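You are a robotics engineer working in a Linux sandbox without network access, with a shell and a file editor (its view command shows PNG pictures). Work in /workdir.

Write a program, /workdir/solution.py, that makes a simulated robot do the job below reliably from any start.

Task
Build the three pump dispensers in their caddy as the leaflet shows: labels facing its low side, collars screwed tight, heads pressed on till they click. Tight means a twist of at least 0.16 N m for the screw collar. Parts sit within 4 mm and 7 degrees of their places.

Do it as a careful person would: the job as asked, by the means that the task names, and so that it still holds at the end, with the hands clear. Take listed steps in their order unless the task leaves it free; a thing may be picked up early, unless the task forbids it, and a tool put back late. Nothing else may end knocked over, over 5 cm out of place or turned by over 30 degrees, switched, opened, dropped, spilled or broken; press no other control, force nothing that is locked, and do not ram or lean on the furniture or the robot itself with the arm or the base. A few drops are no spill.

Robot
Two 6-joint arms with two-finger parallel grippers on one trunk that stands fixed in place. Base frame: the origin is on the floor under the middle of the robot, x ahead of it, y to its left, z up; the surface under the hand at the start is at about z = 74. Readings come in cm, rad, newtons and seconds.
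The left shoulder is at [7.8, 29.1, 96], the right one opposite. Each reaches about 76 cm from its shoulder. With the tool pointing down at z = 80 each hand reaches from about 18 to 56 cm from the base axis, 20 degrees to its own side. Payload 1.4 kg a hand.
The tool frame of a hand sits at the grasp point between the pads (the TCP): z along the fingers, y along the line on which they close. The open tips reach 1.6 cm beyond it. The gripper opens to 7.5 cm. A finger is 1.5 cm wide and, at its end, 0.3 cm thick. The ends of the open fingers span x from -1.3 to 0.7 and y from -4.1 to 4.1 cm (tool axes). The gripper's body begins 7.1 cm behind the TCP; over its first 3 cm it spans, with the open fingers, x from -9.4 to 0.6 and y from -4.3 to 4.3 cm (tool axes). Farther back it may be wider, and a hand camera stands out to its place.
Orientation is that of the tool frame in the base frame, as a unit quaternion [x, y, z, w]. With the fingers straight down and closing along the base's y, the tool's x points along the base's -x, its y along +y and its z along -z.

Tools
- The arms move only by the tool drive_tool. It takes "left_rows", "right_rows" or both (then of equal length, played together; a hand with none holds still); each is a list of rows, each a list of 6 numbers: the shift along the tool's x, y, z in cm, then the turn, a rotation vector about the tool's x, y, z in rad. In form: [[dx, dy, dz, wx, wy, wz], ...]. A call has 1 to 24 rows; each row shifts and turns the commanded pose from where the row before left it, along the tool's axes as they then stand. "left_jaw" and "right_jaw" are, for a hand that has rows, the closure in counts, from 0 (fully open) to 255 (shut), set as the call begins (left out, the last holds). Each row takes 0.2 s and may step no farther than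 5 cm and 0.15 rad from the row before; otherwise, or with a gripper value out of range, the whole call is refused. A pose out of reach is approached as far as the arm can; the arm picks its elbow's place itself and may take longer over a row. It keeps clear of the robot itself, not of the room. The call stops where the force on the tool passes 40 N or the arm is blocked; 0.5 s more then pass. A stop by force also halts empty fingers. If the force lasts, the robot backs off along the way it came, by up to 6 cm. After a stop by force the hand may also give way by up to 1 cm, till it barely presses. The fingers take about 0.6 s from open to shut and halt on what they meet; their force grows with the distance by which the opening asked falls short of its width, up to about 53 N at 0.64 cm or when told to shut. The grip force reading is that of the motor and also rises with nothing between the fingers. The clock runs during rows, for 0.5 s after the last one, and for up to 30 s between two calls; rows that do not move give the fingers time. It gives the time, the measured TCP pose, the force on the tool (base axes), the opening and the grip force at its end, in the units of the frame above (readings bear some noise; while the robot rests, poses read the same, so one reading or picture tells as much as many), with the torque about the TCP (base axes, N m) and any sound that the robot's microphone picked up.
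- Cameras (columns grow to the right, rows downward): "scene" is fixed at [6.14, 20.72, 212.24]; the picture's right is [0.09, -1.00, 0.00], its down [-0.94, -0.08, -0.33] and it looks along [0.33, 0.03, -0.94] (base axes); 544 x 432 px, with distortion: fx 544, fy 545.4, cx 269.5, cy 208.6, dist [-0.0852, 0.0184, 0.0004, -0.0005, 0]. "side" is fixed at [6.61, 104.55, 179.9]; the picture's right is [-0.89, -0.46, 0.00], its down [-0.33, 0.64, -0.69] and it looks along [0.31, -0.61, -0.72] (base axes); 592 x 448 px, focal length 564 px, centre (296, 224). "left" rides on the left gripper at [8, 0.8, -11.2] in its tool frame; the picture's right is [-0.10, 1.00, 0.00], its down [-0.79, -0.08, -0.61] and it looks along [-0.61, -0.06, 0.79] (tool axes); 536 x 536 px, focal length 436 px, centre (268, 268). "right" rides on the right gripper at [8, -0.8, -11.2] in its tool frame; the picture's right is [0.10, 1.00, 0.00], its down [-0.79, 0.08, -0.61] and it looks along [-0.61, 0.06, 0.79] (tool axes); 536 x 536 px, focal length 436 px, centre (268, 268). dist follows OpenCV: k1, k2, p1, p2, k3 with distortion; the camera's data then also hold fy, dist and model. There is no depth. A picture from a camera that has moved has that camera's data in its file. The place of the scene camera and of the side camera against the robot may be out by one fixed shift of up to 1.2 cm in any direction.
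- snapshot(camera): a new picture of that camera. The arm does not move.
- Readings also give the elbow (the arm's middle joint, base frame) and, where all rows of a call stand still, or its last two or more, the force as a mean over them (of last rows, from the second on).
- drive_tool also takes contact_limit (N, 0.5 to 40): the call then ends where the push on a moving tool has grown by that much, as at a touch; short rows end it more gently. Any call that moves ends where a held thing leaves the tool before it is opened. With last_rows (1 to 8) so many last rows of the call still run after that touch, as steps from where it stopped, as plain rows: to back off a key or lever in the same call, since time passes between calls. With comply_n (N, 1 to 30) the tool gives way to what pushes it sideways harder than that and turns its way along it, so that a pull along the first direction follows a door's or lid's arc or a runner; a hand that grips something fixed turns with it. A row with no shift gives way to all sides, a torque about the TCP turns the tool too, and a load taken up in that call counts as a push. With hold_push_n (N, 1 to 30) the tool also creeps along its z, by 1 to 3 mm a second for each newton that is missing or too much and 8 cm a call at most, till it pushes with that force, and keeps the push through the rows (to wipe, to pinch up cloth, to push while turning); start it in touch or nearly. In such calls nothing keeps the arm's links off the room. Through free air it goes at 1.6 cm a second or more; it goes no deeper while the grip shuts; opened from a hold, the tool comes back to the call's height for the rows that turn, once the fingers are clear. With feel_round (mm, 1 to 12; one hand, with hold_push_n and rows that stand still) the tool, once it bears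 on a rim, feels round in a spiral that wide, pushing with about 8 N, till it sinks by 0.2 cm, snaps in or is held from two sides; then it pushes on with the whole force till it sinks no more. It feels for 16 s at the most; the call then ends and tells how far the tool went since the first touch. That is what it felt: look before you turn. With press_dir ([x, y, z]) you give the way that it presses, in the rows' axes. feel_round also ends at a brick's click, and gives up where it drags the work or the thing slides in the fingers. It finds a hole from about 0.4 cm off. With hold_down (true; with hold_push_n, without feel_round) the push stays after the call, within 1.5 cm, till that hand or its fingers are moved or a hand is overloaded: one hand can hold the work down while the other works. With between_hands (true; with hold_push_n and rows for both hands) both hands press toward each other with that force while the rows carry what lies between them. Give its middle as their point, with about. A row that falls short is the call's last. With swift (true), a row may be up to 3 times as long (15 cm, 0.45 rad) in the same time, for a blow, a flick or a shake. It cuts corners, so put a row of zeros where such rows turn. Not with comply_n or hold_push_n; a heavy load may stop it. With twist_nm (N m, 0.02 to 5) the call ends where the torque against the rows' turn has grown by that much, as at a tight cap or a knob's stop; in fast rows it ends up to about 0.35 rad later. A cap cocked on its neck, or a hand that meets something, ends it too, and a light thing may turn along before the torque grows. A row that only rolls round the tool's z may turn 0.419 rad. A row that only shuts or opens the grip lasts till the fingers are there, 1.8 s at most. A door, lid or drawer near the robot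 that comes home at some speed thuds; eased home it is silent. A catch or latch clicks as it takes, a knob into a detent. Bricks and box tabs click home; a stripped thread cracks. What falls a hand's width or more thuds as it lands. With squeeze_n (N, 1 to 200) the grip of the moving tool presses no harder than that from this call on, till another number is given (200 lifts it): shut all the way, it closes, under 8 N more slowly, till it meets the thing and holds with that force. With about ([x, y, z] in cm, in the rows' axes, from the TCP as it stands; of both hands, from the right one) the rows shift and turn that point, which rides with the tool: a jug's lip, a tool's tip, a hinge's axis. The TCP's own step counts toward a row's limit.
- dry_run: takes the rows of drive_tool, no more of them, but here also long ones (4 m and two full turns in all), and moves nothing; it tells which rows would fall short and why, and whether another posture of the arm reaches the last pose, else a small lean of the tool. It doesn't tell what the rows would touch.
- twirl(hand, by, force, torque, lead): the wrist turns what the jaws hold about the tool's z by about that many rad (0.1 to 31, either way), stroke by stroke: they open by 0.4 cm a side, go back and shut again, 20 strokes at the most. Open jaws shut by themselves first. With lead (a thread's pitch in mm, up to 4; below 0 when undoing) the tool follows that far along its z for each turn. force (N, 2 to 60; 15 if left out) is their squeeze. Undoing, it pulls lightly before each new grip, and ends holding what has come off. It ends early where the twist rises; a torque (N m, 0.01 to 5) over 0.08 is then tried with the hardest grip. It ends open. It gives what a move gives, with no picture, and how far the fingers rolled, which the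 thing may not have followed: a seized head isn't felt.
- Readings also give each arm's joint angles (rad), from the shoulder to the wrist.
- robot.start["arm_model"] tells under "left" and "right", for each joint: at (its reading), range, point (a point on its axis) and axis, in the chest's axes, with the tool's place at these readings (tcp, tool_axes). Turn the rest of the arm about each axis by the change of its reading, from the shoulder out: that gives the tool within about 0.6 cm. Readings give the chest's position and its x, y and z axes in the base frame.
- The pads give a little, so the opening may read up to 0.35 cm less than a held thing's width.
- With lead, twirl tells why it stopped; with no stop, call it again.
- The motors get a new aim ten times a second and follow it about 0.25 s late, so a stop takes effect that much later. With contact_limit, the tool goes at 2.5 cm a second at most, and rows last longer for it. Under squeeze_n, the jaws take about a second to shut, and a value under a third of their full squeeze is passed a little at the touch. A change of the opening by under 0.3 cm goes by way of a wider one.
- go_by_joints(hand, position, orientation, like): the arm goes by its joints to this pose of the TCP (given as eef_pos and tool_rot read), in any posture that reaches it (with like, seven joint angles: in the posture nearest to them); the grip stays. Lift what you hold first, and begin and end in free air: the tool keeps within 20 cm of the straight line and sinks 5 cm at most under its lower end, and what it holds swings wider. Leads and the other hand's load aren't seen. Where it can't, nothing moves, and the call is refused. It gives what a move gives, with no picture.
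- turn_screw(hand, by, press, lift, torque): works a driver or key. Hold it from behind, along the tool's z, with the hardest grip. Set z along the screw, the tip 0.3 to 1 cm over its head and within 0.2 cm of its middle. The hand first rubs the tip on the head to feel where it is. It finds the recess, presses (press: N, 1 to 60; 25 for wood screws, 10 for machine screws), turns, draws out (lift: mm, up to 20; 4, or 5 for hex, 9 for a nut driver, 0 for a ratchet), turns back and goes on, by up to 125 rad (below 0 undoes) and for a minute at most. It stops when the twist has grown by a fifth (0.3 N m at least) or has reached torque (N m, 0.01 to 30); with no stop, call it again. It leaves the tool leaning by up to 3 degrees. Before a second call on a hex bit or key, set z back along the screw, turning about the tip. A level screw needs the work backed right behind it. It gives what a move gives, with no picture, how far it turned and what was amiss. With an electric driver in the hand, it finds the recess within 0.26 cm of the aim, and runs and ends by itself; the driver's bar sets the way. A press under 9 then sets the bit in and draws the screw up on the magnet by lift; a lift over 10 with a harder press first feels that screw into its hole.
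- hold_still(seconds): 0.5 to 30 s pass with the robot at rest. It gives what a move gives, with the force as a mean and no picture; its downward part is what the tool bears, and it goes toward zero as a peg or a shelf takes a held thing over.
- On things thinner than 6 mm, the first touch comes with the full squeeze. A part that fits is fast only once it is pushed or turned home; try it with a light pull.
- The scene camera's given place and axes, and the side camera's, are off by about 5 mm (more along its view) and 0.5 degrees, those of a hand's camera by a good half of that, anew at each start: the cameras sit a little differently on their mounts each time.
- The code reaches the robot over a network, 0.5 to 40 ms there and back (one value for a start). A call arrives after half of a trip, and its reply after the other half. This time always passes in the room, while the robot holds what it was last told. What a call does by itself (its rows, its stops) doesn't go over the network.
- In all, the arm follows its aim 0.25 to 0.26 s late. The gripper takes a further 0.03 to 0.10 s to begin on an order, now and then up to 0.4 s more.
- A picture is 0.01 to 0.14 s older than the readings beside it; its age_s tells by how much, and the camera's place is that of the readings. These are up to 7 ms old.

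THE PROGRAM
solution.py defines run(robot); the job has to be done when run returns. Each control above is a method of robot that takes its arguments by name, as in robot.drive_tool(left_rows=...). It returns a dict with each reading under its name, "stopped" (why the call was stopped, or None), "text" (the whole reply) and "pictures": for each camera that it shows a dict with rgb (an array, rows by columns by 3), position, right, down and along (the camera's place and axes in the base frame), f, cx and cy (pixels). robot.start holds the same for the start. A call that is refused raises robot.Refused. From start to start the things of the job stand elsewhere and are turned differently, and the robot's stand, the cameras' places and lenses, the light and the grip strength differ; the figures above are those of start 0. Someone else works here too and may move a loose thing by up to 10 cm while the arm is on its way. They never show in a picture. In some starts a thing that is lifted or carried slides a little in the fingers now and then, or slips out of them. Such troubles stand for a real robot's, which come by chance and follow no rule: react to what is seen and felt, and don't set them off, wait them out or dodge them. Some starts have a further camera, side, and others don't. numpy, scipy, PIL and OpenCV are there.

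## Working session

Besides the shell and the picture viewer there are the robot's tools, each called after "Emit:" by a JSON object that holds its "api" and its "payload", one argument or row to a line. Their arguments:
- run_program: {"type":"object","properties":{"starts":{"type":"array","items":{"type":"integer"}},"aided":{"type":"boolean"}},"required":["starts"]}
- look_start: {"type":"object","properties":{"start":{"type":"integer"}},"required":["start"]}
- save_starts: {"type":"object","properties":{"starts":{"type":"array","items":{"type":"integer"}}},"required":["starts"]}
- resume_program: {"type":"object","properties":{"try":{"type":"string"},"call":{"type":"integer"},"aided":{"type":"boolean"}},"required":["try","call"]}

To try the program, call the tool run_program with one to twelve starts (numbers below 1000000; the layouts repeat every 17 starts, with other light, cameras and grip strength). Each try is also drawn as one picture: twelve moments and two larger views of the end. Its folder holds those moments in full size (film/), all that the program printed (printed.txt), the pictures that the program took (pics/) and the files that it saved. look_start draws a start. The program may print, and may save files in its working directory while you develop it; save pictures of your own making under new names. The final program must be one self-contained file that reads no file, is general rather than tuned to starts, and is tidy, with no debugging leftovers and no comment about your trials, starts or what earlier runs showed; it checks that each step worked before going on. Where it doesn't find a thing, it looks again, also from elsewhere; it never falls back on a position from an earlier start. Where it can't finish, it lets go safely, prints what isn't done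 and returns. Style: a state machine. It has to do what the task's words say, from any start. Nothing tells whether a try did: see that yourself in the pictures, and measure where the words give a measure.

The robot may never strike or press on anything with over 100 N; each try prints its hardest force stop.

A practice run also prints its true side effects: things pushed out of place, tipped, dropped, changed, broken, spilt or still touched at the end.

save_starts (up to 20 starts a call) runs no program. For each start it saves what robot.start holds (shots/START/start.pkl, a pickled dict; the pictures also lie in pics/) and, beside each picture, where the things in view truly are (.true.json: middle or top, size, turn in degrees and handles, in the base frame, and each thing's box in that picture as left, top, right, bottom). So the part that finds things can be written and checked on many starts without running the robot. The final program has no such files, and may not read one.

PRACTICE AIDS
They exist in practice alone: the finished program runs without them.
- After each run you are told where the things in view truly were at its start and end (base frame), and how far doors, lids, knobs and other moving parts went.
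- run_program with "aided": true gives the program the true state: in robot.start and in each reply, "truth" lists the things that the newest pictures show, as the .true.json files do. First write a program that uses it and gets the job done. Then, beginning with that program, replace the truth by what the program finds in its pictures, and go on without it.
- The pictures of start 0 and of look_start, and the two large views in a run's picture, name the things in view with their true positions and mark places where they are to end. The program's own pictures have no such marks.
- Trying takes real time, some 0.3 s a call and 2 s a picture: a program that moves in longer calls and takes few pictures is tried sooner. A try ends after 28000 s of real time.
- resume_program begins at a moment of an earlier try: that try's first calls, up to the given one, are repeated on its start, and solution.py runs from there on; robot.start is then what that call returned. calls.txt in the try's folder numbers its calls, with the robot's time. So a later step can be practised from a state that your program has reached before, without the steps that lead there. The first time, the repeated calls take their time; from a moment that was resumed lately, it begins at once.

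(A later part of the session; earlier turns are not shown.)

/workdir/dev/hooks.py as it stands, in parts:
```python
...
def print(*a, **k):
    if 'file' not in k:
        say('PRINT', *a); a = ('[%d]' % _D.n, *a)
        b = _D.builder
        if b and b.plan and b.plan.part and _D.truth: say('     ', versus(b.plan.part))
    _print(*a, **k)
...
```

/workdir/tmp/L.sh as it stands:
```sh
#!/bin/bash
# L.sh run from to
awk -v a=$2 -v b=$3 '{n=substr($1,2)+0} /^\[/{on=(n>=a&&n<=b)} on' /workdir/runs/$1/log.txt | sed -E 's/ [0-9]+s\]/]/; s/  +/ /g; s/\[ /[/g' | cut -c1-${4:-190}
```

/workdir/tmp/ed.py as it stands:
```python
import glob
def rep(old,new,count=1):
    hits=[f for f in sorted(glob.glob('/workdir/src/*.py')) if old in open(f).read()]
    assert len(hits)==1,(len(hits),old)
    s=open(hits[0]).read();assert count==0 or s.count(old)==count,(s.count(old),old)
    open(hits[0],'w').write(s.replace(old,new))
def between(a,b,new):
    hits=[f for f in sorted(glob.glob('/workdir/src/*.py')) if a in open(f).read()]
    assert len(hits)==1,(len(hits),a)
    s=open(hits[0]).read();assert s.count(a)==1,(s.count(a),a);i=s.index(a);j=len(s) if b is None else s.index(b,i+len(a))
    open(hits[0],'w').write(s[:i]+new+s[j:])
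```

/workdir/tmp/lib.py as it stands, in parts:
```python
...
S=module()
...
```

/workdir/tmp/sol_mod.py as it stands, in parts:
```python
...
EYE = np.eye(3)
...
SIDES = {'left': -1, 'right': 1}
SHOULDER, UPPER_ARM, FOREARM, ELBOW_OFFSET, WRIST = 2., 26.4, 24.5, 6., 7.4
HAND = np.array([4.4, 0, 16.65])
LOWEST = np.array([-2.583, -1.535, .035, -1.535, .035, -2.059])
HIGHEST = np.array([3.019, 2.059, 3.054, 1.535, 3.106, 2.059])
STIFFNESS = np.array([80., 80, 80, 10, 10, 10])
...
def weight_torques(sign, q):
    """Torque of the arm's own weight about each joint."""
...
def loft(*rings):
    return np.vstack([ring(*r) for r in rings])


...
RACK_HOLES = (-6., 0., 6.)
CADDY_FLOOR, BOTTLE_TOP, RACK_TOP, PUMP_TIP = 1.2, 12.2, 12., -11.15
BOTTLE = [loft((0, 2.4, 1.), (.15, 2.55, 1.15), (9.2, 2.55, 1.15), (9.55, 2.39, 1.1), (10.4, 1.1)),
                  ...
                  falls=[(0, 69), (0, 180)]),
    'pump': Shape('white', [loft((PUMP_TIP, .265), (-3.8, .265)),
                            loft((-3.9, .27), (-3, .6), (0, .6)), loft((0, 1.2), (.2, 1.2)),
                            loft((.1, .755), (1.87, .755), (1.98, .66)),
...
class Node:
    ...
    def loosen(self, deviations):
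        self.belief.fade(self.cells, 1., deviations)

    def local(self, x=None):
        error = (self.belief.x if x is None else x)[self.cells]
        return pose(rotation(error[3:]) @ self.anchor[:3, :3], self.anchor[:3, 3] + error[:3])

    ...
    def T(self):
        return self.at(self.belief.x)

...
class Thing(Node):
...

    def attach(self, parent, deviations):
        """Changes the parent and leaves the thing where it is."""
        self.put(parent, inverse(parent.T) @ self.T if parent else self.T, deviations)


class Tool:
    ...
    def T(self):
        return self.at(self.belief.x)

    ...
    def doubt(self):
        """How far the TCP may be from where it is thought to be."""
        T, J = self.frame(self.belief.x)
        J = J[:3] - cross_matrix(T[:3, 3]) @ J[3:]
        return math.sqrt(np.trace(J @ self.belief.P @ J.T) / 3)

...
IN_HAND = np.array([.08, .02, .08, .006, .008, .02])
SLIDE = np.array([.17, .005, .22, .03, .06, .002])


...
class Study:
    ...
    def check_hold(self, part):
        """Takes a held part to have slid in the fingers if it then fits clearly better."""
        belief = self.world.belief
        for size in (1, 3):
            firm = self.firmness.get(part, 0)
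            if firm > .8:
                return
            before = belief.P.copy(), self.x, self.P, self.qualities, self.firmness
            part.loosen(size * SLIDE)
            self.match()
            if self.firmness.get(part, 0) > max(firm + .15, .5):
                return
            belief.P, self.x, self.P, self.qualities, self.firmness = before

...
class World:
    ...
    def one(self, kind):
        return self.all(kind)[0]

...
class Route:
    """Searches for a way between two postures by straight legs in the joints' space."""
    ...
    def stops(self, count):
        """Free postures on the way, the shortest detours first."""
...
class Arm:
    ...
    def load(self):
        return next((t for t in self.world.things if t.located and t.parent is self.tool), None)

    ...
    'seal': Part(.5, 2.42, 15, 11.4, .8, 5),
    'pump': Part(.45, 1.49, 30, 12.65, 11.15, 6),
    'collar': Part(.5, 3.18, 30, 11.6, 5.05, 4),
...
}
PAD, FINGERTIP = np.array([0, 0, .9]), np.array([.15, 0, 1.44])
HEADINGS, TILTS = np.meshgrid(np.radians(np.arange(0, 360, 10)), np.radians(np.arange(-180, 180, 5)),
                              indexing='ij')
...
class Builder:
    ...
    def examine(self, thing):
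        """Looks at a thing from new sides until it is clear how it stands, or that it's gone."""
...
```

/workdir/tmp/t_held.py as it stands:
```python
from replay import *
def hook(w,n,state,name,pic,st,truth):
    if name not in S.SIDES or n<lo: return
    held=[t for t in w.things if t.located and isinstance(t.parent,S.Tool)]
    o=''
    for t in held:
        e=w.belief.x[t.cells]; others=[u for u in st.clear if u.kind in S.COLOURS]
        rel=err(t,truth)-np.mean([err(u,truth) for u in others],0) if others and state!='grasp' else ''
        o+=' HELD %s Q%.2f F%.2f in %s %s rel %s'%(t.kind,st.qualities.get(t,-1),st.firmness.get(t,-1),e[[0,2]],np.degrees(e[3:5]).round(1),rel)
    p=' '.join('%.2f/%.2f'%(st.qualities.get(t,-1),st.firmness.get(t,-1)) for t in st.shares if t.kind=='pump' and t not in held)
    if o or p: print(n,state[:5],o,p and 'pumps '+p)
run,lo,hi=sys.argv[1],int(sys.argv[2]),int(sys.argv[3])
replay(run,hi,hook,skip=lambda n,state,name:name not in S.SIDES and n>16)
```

View /workdir/tmp/m.png

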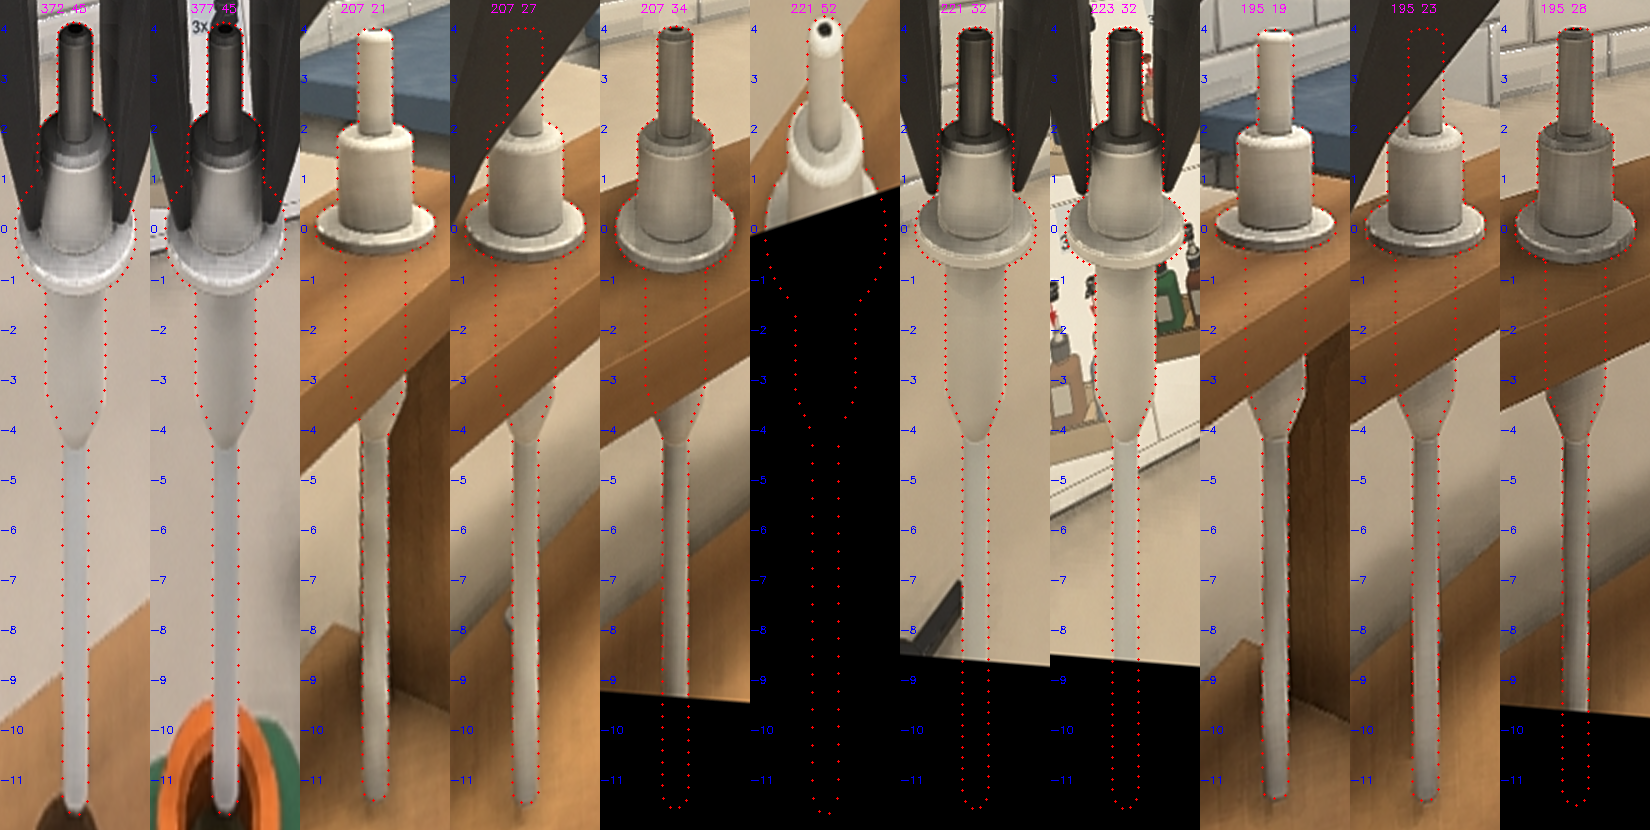

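```bash
cd /workdir/tmp; export OMP_NUM_THREADS=1 OPENBLAS_NUM_THREADS=1; python - <<'EOF'
import sys; sys.path[:0]=['/workdir/tmp']
from ed import *
rep('''[loft((PUMP_TIP, .265), (-3.8, .265)),
                            loft((-3.9, .27), (-3, .6), (0, .6))''','''[loft((PUMP_TIP, .2), (PUMP_TIP + .08, .255), (-4.1, .255)),
                            loft((-4.2, .26), (-3, .6), (0, .6))''')
rep("1.2, 12.2, 12., -11.15","1.2, 12.2, 12., -11.2")
rep("12.65, 11.15, 6","12.65, 11.2, 6")
rep("SLIDE = np.array([.17, .005, .22, .03, .06, .002])\n","")
rep("            part.loosen(size * SLIDE)\n","            part.let_slide(size)\n")
rep('''    def attach(self, parent, deviations):''','''    def let_slide(self, size):
        """Doubts its pose in a hand: it may have sunk, been nudged or swung about the pads."""
        down, lever = self.parent.T[2, :3] * (1, 0, 1), self.local()[:3, 3] - PAD
        ways = [(*.25 * down, 0, 0, 0), (*.07 * np.cross(EYE[1], down), 0, 0, 0)]
        ways += [(*np.cross(spin, lever), *spin) for spin in (.025 * EYE[0], .06 * EYE[1])]
        self.belief.P[self.cells, self.cells] += size ** 2 * np.transpose(ways) @ np.array(ways)

    def attach(self, parent, deviations):''')
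rep("PAD, FINGERTIP = np.array([0, 0, .9]), np.array([.15, 0, 1.44])\n","")
rep("HAND = np.array([4.4, 0, 16.65])\n","HAND = np.array([4.4, 0, 16.65])\nPAD, FINGERTIP = np.array([0, 0, .9]), np.array([.15, 0, 1.44])\n")
EOF
python -c "import lib"; (python t_held.py 013_start13 358 520 > o1.txt 2>&1 & sleep 2; python t_held.py 013_start7 220 281 > o2.txt 2>&1; python t_held.py 013_start8 150 310 >> o2.txt; wait); cat o1.txt | awk 'NR%2' | cut -c1-100;  grep -E "HELD" o2.txt | awk 'NR%2==0' | cut -c1-100
```

```text
361 appro  pumps 0.92/0.91 0.97/0.89 0.86/0.67
372 grasp  HELD pump Q0.94 F0.90 in [-0.11 -0.06] [-0.1 -0.1] rel  pumps 0.89/0.75 0.94/0.82
377 align  HELD pump Q0.95 F0.87 in [-0.11 -0.06] [-0.1 -0.1] rel [ 0.04 -0.02 -0.03] 
387 align  HELD pump Q0.90 F0.90 in [-0.11 -0.06] [-0.  -0.1] rel [ 0.06  0.01 -0.1 ] 
396 threa  HELD pump Q0.93 F0.86 in [-0.11 -0.06] [-0.  -0.1] rel [-0.   -0.01  0.  ] 
406 align  HELD pump Q0.94 F0.88 in [-0.11 -0.06] [-0.  -0.1] rel [ 0.06  0.07 -0.08] 
417 align  HELD pump Q0.92 F0.87 in [-0.11 -0.06] [-0.  -0.1] rel [-0.05 -0.   -0.06] 
431 threa  HELD pump Q0.91 F0.84 in [-0.11 -0.06] [ 0.  -0.1] rel [ 0.02  0.04 -0.04] 
439 align  HELD pump Q0.78 F0.78 in [-0.12 -0.06] [ 0.  -0.1] rel [-0.03 -0.11 -0.07] 
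454 align  HELD pump Q0.94 F0.93 in [-0.18 -0.05] [-0.1 -1.2] rel [ 0.01 -0.08 -0.09] 
467 threa  HELD pump Q0.91 F0.85 in [-0.18 -0.05] [-0.  -1.3] rel [ 0.04  0.01 -0.08] 
476 align  HELD pump Q0.91 F0.78 in [-0.18 -0.06] [-0.1 -1.4] rel [ 0.01 -0.07 -0.18] 
491 relea  pumps 0.90/0.72
498 grasp  pumps 1.00/1.00
505 align  HELD pump Q0.93 F0.84 in [-0.03 -0.01] [0.4 0.1] rel [-0.02 -0.11  0.  ] 
510 threa  HELD pump Q0.94 F0.90 in [-0.04 -0.01] [0.4 0.1] rel [-0.01 -0.03  0.01] 
521 appro  pumps 0.94/0.82
223 align  HELD pump Q0.87 F0.86 in [-0.05  0.01] [0.1 0.1] rel  
231 threa  HELD pump Q0.91 F0.83 in [-0.06  0.02] [0.1 0.1] rel  
238 align  HELD pump Q0.93 F0.92 in [-0.06  0.03] [0.1 0.2] rel  
251 align  HELD pump Q0.91 F0.88 in [-0.07  0.03] [0.1 0.2] rel  
256 threa  HELD pump Q0.93 F0.89 in [-0.08  0.04] [0.1 0.3] rel [0.04 0.01 0.03] 
262 align  HELD pump Q0.94 F0.93 in [-0.08  0.04] [0.1 0.3] rel  
273 align  HELD pump Q0.86 F0.70 in [ 0.07 -0.11] [0.5 8.7] rel  
280 threa  HELD pump Q0.87 F0.86 in [ 0.12 -0.15] [ 0.3 12. ] rel  
157 align  HELD seal Q1.00 F1.00 in [-0.08 -0.17] [10.3 10.3] rel [0.24 0.03 0.06] 
169 align  HELD seal Q1.00 F1.00 in [-0.02 -0.18] [11.5 17.5] rel  pumps 0.46/0.00 0.75/0.74
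194 align  HELD seal Q1.00 F1.00 in [-0.08  0.01] [-0.  0.] rel [0.08 0.02 0.02] 
206 align  HELD seal Q0.63 F0.53 in [ 0.04 -0.14] [-0.9  9.6] rel [0.07 0.03 0.02] 
221 align  HELD seal Q0.96 F0.95 in [ 0.14 -0.18] [-2.2 19.4] rel [ 0.2   0.12 -0.12] 
235 align  HELD seal Q0.96 F0.95 in [ 0.16 -0.24] [-0.9 23.5] rel  pumps 0.65/0.07 0.70/0.39
255 align  HELD seal Q1.00 F1.00 in [0.04 0.06] [-0.1  0. ] rel [ 0.14 -0.01 -0.07] 
269 align  HELD seal Q0.98 F0.98 in [ 0.16 -0.02] [-1.1  9.3] rel [ 0.06  0.02 -0.09] 
285 align  HELD seal Q1.00 F1.00 in [-0.03 -0.03] [-0.1  0.6] rel [ 0.19 -0.02 -0.02] 
303 align  HELD seal Q-1.00 F-1.00 in [-0.04 -0.02] [-0.1  0.2] rel  
```

```bash
cd /workdir/tmp; export OMP_NUM_THREADS=1 OPENBLAS_NUM_THREADS=1; cat > t_lag.py <<'EOF'
from lib import *
for run in sys.argv[1:]:
    E=pickle.load(open(f'/workdir/runs/{run}/events.pkl','rb'))
    for side in ('left',):
        U=[(n,st,a[1],a[2]) for n,st,op,*a in E if op=='update' and a[0]==side]
        rows=[(q,lag,np.sign(q-q0)*(abs(q-q0)>.004),S.weight_torques(S.SIDES[side],q),n,st) for (_,_,q0,_),(n,st,q,lag) in zip(U,U[1:]) if st in('approach','align','survey','search','grasp','choose')]
        q,lag,w,tau=(np.array([r[k] for r in rows]) for k in range(4))
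        o=''
        for j in range(6):
            m=w[:,j]!=0;A=np.c_[np.ones(m.sum()),w[m,j],tau[m,j]/S.STIFFNESS[j]+1e-9];b=lag[m,j]
            x=np.linalg.lstsq(A,b,rcond=1e-6)[0];r=b-A@x;x0=np.linalg.lstsq(A[:,:2],b,rcond=1e-6)[0]
            o+=' | %.0f %.0f k%.2f r%.1f (%.1f) max%.0f'%(x[0]*1e3,x[1]*1e3,x[2],r.std()*1e3,(b-A[:,:2]@x0).std()*1e3,abs(b).max()*1e3)
        print(run[4:],o)
EOF
python t_lag.py 013_start0 013_start7 013_start8 013_start13; cd ..; tmp/L.sh 013_start8 152 155; tmp/L.sh 013_start13 296 303; python - <<'EOF'
import sys; sys.path[:0]=['/workdir/tmp']
from lib import *
for run,ns in (('013_start8',range(151,157)),('013_start13',(300,301,302,311,312))):
    E=pickle.load(open(f'/workdir/runs/{run}/events.pkl','rb'))
    for n,st,op,*a in E:
        if op=='update' and n in ns and a[0]=='left': print(n,st,a[1],np.round(a[2]*1e3))
EOF
```

```text
start0  | -2 6 k-0.00 r3.3 (3.3) max11 | -4 20 k0.02 r8.6 (8.7) max37 | -6 15 k0.02 r10.2 (10.2) max44 | 1 14 k-0.12 r7.0 (7.6) max33 | -2 8 k-0.20 r2.7 (3.0) max17 | -1 12 k-0.31 r4.2 (4.2) max31
start7  | -1 6 k-0.00 r2.9 (2.9) max16 | -7 19 k0.01 r6.2 (6.2) max38 | -4 14 k0.07 r9.6 (9.6) max37 | -3 13 k0.02 r7.9 (7.9) max35 | -1 10 k-0.22 r3.0 (3.2) max19 | 1 11 k-30.27 r4.2 (4.3) max36
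start8  | -1 6 k-0.00 r3.4 (3.4) max14 | -3 19 k0.04 r14.7 (14.7) max97 | 18 12 k-0.47 r12.5 (13.0) max65 | 3 11 k0.02 r11.1 (11.1) max53 | -1 12 k-0.07 r12.0 (12.0) max101 | -4 13 k20.13 r5.4 (5.9) max45
start13  | 0 4 k0.00 r4.1 (4.1) max17 | 4 15 k-0.03 r10.6 (10.6) max35 | -13 13 k0.14 r9.9 (9.9) max41 | 6 12 k-0.08 r10.9 (11.1) max93 | -1 9 k-0.20 r5.0 (5.3) max25 | 0 13 k0.21 r6.2 (6.2) max38
[152] st F [1.1, 0.6, 8.1] M [-0.06, -0.05, -0.02] lag [6 72 6 68 8 5] open 2.34 off 0.16 0.46 
[152] PRINT seal of the brown bottle: it did not go all the way in
[152] seal true [59.5 35.3 87.9] yaw -169.0 tilt 14 err [0.29 0.6 -0.21] dyaw 0.0 lean 1.0
[152] == recover seal of the brown bottle 
[155] PRINT seal of the brown bottle: the left arm is held back
[155] seal true [59. 35.2 90.6] yaw -170.0 tilt 16 err [0.36 0.64 -0.32] dyaw 0.0 lean 0.4
[155] == recover seal of the brown bottle 
[155] == choose seal of the brown bottle 
[155] == align seal of the brown bottle 
[296] look left 0.9s fin1.00 fin0.99
[296] == search seal of the blue bottle 
[298] look left 1.3s fin1.00 fin0.99 col1.00
[298] == search seal of the blue bottle 
[300] look left 1.7s fin0.85 fin0.98
[300] == search seal of the blue bottle 
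[302] PRINT seal of the blue bottle: the left arm is held back
[302] seal true [25.7 52. 87.2] yaw -7.0 tilt 0 err [0.35 0.79 0.05] dyaw 0.0 lean 0.2
[302] == recover seal of the blue bottle 
[302] == choose seal of the blue bottle 
[303] look scene 1.2s 
151 align [-0.09  0.91  0.85  0.98  1.56 -0.11] [  6. -20. -10.   2. -10.  10.]
152 seat [-0.08  0.91  0.9   0.94  1.6  -0.07] [ 6. 72.  6. 68.  8.  5.]
153 recover [-0.08  0.91  0.9   0.93  1.6  -0.07] [  1.   6. -20.  15.  -3.  -1.]
154 recover [-0.09  0.92  0.76  1.07  1.59 -0.07] [ -2.  46. -75.  46. -15. -15.]
155 recover [-0.08  0.92  0.76  1.07  1.6  -0.07] [ -1.  14. -31.  19.  -3.  -2.]
156 align [-0.09  0.94  0.71  1.1   1.59 -0.08] [ -2.  32. -37.  23. -12. -16.]
301 search [0.42 0.73 1.47 1.42 1.24 0.49] [ -1. -26.   8.  75.  11. -11.]
302 search [0.42 0.73 1.47 1.42 1.24 0.49] [  1.  -4. -11.  15.  -3.   3.]
311 search [ 0.55  0.93  1.05  1.39  2.13 -0.78] [ -2.  26.   6.  93.  18. -14.]
312 search [ 0.55  0.93  1.05  1.39  2.13 -0.78] [ 0.  6. -6. 11. -0.  5.]
```

```bash
cd /workdir/tmp; export OMP_NUM_THREADS=1 OPENBLAS_NUM_THREADS=1; python - <<'EOF'
from lib import *
rows=[]
for run in ('013_start0','013_start7','013_start8','013_start13'):
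    E=pickle.load(open(f'/workdir/runs/{run}/events.pkl','rb'))
    for side in S.SIDES:
        U=[(n,st,a[1],a[2]) for n,st,op,*a in E if op=='update' and a[0]==side]
        rows+=[np.r_[q,lag,q-q0,n] for (_,_,q0,_),(n,st,q,lag) in zip(U,U[1:]) if st in('approach','align','survey','search','grasp','choose','release') and abs(q-q0).max()>1e-3]
A=np.array(rows);q,lag,dq=A[:,:6],A[:,6:12],A[:,12:18];print(len(A),'min',q.min(0),'max',q.max(0))
res=(lag-np.sign(dq)*S.FRICTION)*1e3
for j,edges in ((2,[0,.6,.7,.8,.9,1.1,1.4,2,3]),(3,[-2,0,.8,1.1,1.25,1.3,1.35,1.4,1.6])):
    for a,b in zip(edges,edges[1:]):
        m=(q[:,j]>a)&(q[:,j]<=b)
        if m.sum(): print('q%d %.2f-%.2f n%d'%(j,a,b,m.sum()),' '.join('%5.1f+-%4.1f'%(res[m&(abs(dq[:,k])>.003),k].mean(),res[m&(abs(dq[:,k])>.003),k].std()) for k in range(5)))
for a,b in ((.003,.01),(.01,.03),(.03,.1),(.1,.3),(.3,3)):
    o=''
    for k in range(5):
        m=(abs(dq[:,k])>a)&(abs(dq[:,k])<=b)&(q[:,2]>.9)&(q[:,3]<1.3);v=lag[m,k]*np.sign(dq[m,k])*1e3;o+=' %5.1f+-%4.1f(%d)'%(v.mean(),v.std(),m.sum())
    print('move',a,b,o)
EOF
```

```text
1711 min [-2.36 -0.43  0.46 -0.12  0.66 -1.96] max [1.15 1.27 2.77 1.53 2.25 1.9 ]
q2 0.00-0.60 n1   nan+- nan  18.6+- 0.0  12.9+- 0.0  18.7+- 0.0   nan+- nan
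q2 0.60-0.70 n11  -0.6+- 3.2   9.4+- 7.0 -15.9+-14.3   9.0+- 7.9  -2.6+- 5.6
q2 0.70-0.80 n36  -2.7+- 5.1   5.3+-13.5 -13.3+-20.0   3.1+-17.9  -4.0+- 6.7
q2 0.80-0.90 n46  -1.2+- 2.2   8.7+-16.9 -10.8+-17.3   1.4+- 9.7  -1.7+- 3.9
q2 0.90-1.10 n121  -0.8+- 3.5  -0.3+-12.5  -7.8+-16.8   4.2+-14.3  -1.2+- 4.4
q2 1.10-1.40 n339  -1.7+- 4.3  -1.5+- 9.4  -5.4+-13.2  -3.0+-10.0  -1.8+- 6.1
q2 1.40-2.00 n1055  -0.6+- 3.9  -1.0+-11.0  -4.0+- 9.7   2.0+-10.1  -1.0+- 9.3
q2 2.00-3.00 n102  -1.2+- 4.6   0.7+- 7.2  -5.4+- 7.4  -0.1+- 6.9  -1.1+- 7.9
q3 -2.00-0.00 n2   nan+- nan   nan+- nan  -1.4+- 3.0   nan+- nan   nan+- nan
q3 0.00-0.80 n564  -1.0+- 3.9  -1.5+-10.3  -4.4+-10.5   0.3+- 9.7   0.7+-10.2
q3 0.80-1.10 n611  -0.9+- 3.8  -0.7+-10.5  -4.8+-12.7   0.2+-10.3  -1.6+- 6.1
q3 1.10-1.25 n239  -1.3+- 3.9   1.3+-12.1  -8.0+-10.9   3.0+- 9.3  -2.4+- 5.6
q3 1.25-1.30 n45  -1.1+- 4.2  -0.7+-12.7  -4.2+-13.1  -0.0+-10.5  -2.6+- 7.8
q3 1.30-1.35 n29  -0.9+- 4.1   1.6+-10.7  -4.4+-12.3  -2.4+- 6.7  -2.9+- 8.8
q3 1.35-1.40 n17   0.7+- 5.7   0.6+-10.9  -2.7+-18.6   5.8+-27.7  -5.8+-15.8
q3 1.40-1.60 n204   0.3+- 5.3   3.1+-14.2  -8.7+-12.6  12.1+-15.2  -3.2+- 8.1
move 0.003 0.01    5.0+- 3.9(275)  18.7+-10.0(278)   9.6+-11.8(231)  10.5+- 8.7(337)   8.2+- 4.4(374)
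move 0.01 0.03    6.4+- 2.9(115)  17.1+- 6.8(181)  12.3+- 9.6(139)  11.0+- 8.2(136)   9.9+- 6.1(103)
move 0.03 0.1    5.9+- 3.3(29)  15.8+- 9.1(256)  13.3+- 9.5(177)  15.3+- 8.3(228)   9.5+- 8.1(48)
move 0.1 0.3    3.5+- 4.6(28)  14.0+-14.5(77)  15.0+-11.4(122)  15.0+- 6.7(196)  11.3+- 5.1(65)
move 0.3 3    4.9+- 4.5(99)  18.2+-16.5(63)  16.6+-12.7(86)  10.6+-16.4(80)  14.0+-18.5(55)<stdin>:13: RuntimeWarning: Mean of empty slice.
numpy/_core/_methods.py:144: RuntimeWarning: invalid value encountered in scalar divide
  ret = ret.dtype.type(ret / rcount)
numpy/_core/_methods.py:222: RuntimeWarning: Degrees of freedom <= 0 for slice
  ret = _var(a, axis=axis, dtype=dtype, out=out, ddof=ddof,
numpy/_core/_methods.py:180: RuntimeWarning: invalid value encountered in divide
  arrmean = um.true_divide(arrmean, div, out=arrmean,
numpy/_core/_methods.py:214: RuntimeWarning: invalid value encountered in scalar divide
  ret = ret.dtype.type(ret / rcount)
```

```bash
cd /workdir/tmp; export OMP_NUM_THREADS=1 OPENBLAS_NUM_THREADS=1; cat > ck.py <<'EOF'
from lib import *
import gzip
class Called(Exception): pass
class Proxy:
    class Refused(Exception): pass
    def __getattr__(s,name):
        if name.startswith('__'): raise AttributeError(name)
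        def call(**k): raise Called(name)
        return call
class U(pickle.Unpickler):
    def find_class(s,m,n): return Proxy if n=='Proxy' else getattr(S,n) if hasattr(S,n) and not m.startswith(('numpy','builtins','scipy')) else super().find_class(m,n)
def load(run,n): return U(gzip.open(sorted(glob.glob(f'/workdir/runs/{run}/c{n:04d}_*.pkl'))[-1])).load()
EOF
cat > t_route.py <<'EOF'
from ck import *
f=S.Route.find
def find(s):
    t=time.process_time()
    try: r=f(s);print('  ok',len(r),'%.1fs'%(time.process_time()-t));return r
    except S.Setback: print('  FAIL',s.tool.side,s.ends[0],s.ends[1],'gaps',s.gaps,'margin %.1f'%s.margin,'goal',s.poses[1,:3,3],'stops',len(s.stops(400)),'%.1fs'%(time.process_time()-t));raise
S.Route.find=find
for run,n in (('013_start8',9),('013_start13',214),('013_start13',321)):
    b=load(run,n);print(run,n,[a.tool.q for a in b.arms],b.arms[0].tool.T[:3,3],[round(a.tool.doubt(),2) for a in b.arms])
    for k in range(4):
        try: (b.search if n>20 else lambda:b.examine(b.world.one('rack')))()
        except (Called,S.Setback) as e: print(repr(e))
EOF
python t_route.py
```

```text
013_start8 9 [array([-0.05,  0.53,  1.22,  1.11,  1.68,  0.36]), array([-2.1 , -0.02,  1.43,  1.52,  1.57, -0.  ])] [49.28 33.09 96.8 ] [0.26, 1.03]
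  ok 2 1.0s
Called('drive_tool')
  ok 2 0.6s
Called('drive_tool')
  ok 2 0.3s
Called('drive_tool')
  ok 2 0.7s
Called('drive_tool')
013_start13 214 [array([-2.1 , -0.03,  1.43,  1.49,  1.57, -0.01]), array([ 0.89,  0.42,  1.59,  1.24,  1.07, -1.79])] [ -4.04  50.14 107.  ] [0.21, 1.12]
  FAIL right [ 0.89  0.42  1.59  1.24  1.07 -1.79] [-2.1  -0.02  1.42  1.54  1.57  0.  ] gaps [ 6. -6.] margin 4.2 goal [ -6.87 -51.61 107.6 ] stops 288 1.0s
Setback('found no free way for the right arm')
  ok 2 0.8s
Called('drive_tool')
  FAIL right [ 0.89  0.42  1.59  1.24  1.07 -1.79] [-2.1  -0.02  1.42  1.54  1.57  0.  ] gaps [ 6. -6.] margin 4.2 goal [ -6.87 -51.61 107.6 ] stops 274 1.1s
Setback('found no free way for the right arm')
  ok 2 0.7s
Called('drive_tool')
013_start13 321 [array([ 0.48,  0.64,  1.58,  1.09,  2.21, -1.06]), array([-2.11, -0.02,  1.41,  1.52,  1.57, -0.01])] [45.31 26.23 89.58] [0.17, 0.61]
  FAIL left [ 0.48  0.64  1.58  1.09  2.21 -1.06] [-2.1  -0.02  1.42  1.54  1.57  0.  ] gaps [ 6. -6.] margin 2.3 goal [ -3.54  49.62 107.03] stops 375 1.4s
Setback('found no free way for the left arm')
  ok 2 1.0s
Called('drive_tool')
  FAIL left [ 0.48  0.64  1.58  1.09  2.21 -1.06] [-2.1  -0.02  1.42  1.54  1.57  0.  ] gaps [ 6. -6.] margin 2.3 goal [ -3.54  49.62 107.03] stops 356 1.5s
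Setback('found no free way for the left arm')
  ok 1 0.0s
Called('drive_tool')
```

```bash
cd /workdir; tmp/L.sh 013_start13 860 875 150 | grep -vE "jaws|green true|brown true|look left"; grep -n "== press" runs/013_start8/log.txt; tmp/L.sh 013_start8 566 580 150 | grep -vE "jaws|green true|look left"; tmp/L.sh 013_start8 462 472 150 | grep -vE "jaws|green true|look left"; tmp/L.sh 013_start7 34 43 150 | grep -vE "jaws|caddy true|look left"
```

```text
[860] head true [25.2 50.9 95.7] yaw -43.0 tilt 2 err [0.35 0.74 0.04] dyaw -0.5 lean 0.6 Q0.98/0.69 inhand [-0.05 -0.02 0.03] [-0.2 -0.9 -0.8]
[862] settle 1 calls err 0.82 [-0.1 0.03 -0.15]
[863] head true [24.8 50.9 93.6] yaw -44.0 tilt 1 err [0.38 0.82 0.05] dyaw 0.1 lean 0.4 Q0.90/0.76 inhand [-0.06 -0.02 0.04] [-0.3 -1. -0.8]
[865] settle 2 calls err 1.08 [-0.04 -0.06 0.02]
[865] == press head of the brown bottle 
[866] st F [0.2, -0.1, 5.0] M [0.04, 0.02, 0.0] lag [-1 31 17 -8 -9 15] open 2.36 off 0.12 0.62 
[867] st F [-0.5, 0.5, 10.0] M [-0.05, 0.03, 0.02] lag [4 47 31 -10 -14 -9] open 2.36 off 0.07 0.47 
[868] TEXT None ['heard: snap']
[868] st F [0.4, -0.2, 14.8] M [-0.03, 0.03, 0.03] lag [0 57 43 -4 -21 -7] open 2.36 off 0.18 -0.00 
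[868] == release head of the brown bottle 
[872] head true [24.8 50.9 91.8] yaw -43.0 tilt 1 err [0.35 0.81 -0. ] dyaw -1.8 lean 0.7 Q0.63/0.78 
[872] == verify head of the brown bottle 
[872] == choose head of the brown bottle 
[872] == finish 
[874] PRINT Not done: seal of the blue bottle, pump of the green bottle, pump of the blue bottle, collar of the green bottle, collar of the blue bottl
[874] head true [24.8 50.9 91.8] yaw -43.0 tilt 1 err [0.39 0.83 -0.01] dyaw -1.8 lean 0.1
[874] END cpu 330
619:[569 1609s] == press head of the green bottle 
[569] settle 4 calls err 0.85 [0.02 0.05 -0.06]
[569] == press head of the green bottle 
[570] st F [0.3, -0.2, 8.0] M [-0.02, -0.07, 0.04] lag [-6 59 27 31 9 -11] open 2.34 off 0.06 1.25 
[571] st F [0.0, -1.0, 9.6] M [-0.02, -0.08, 0.04] lag [-6 82 35 80 16 -15] open 2.34 off 0.23 0.52 
[572] TEXT None ['heard: snap']
[572] st F [1.9, -0.7, 17.9] M [-0.01, -0.04, 0.04] lag [-6 113 45 112 24 -18] open 2.34 off 0.19 0.06 
[572] == release head of the green bottle 
[576] == verify head of the green bottle 
[576] == choose head of the green bottle 
[576] == finish 
[579] PRINT Not done: seal of the brown bottle, seal of the blue bottle, pump of the brown bottle, pump of the blue bottle, collar of the brown bottle
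[579] END cpu 257
[462] settle 0 calls err 0.52 [-0.04 0.06 -0.08]
[470] settle 7 calls err 2.57 [0.08 -0.09 0.42]
[470] == seat collar of the green bottle 
[471] st F [0.5, -0.2, 6.5] M [0.03, 0.0, -0.01] lag [1 49 22 43 17 -15] open 3.08 off 0.08 0.04 
[471] == release collar of the green bottle 
[34] green true [46.8 32.4 85. ] yaw 179.0 tilt 1 err [0.44 -0.06 0.17] dyaw -1.0 lean 0.3 Q0.94/0.50 inhand [0.03 0.02 -0.11] [0.1 -0.7 -0.1]
[38] settle 4 calls err 0.60 [-0.02 0.03 0.04]
[38] == seat green bottle 
[39] st F [-1.3, -0.8, 8.7] M [-0.08, -0.01, 0.01] lag [-7 41 25 41 -14 -12] open 2.29 off 0.49 0.08 
[39] == release green bottle 
[43] green true [46.6 32.3 81.3] yaw 178.0 tilt 0 err [0.24 -0.14 0.14] dyaw 0.5 lean 0.3 Q0.98/0.46 
[43] == verify green bottle 
[43] PRINT green bottle: it does not sit in its place
[43] green true [46.6 32.3 81.3] yaw 178.0 tilt 0 err [0.24 -0.14 0.14] dyaw 0.5 lean 0.3
[43] == recover green bottle 
[43] == choose green bottle 
```

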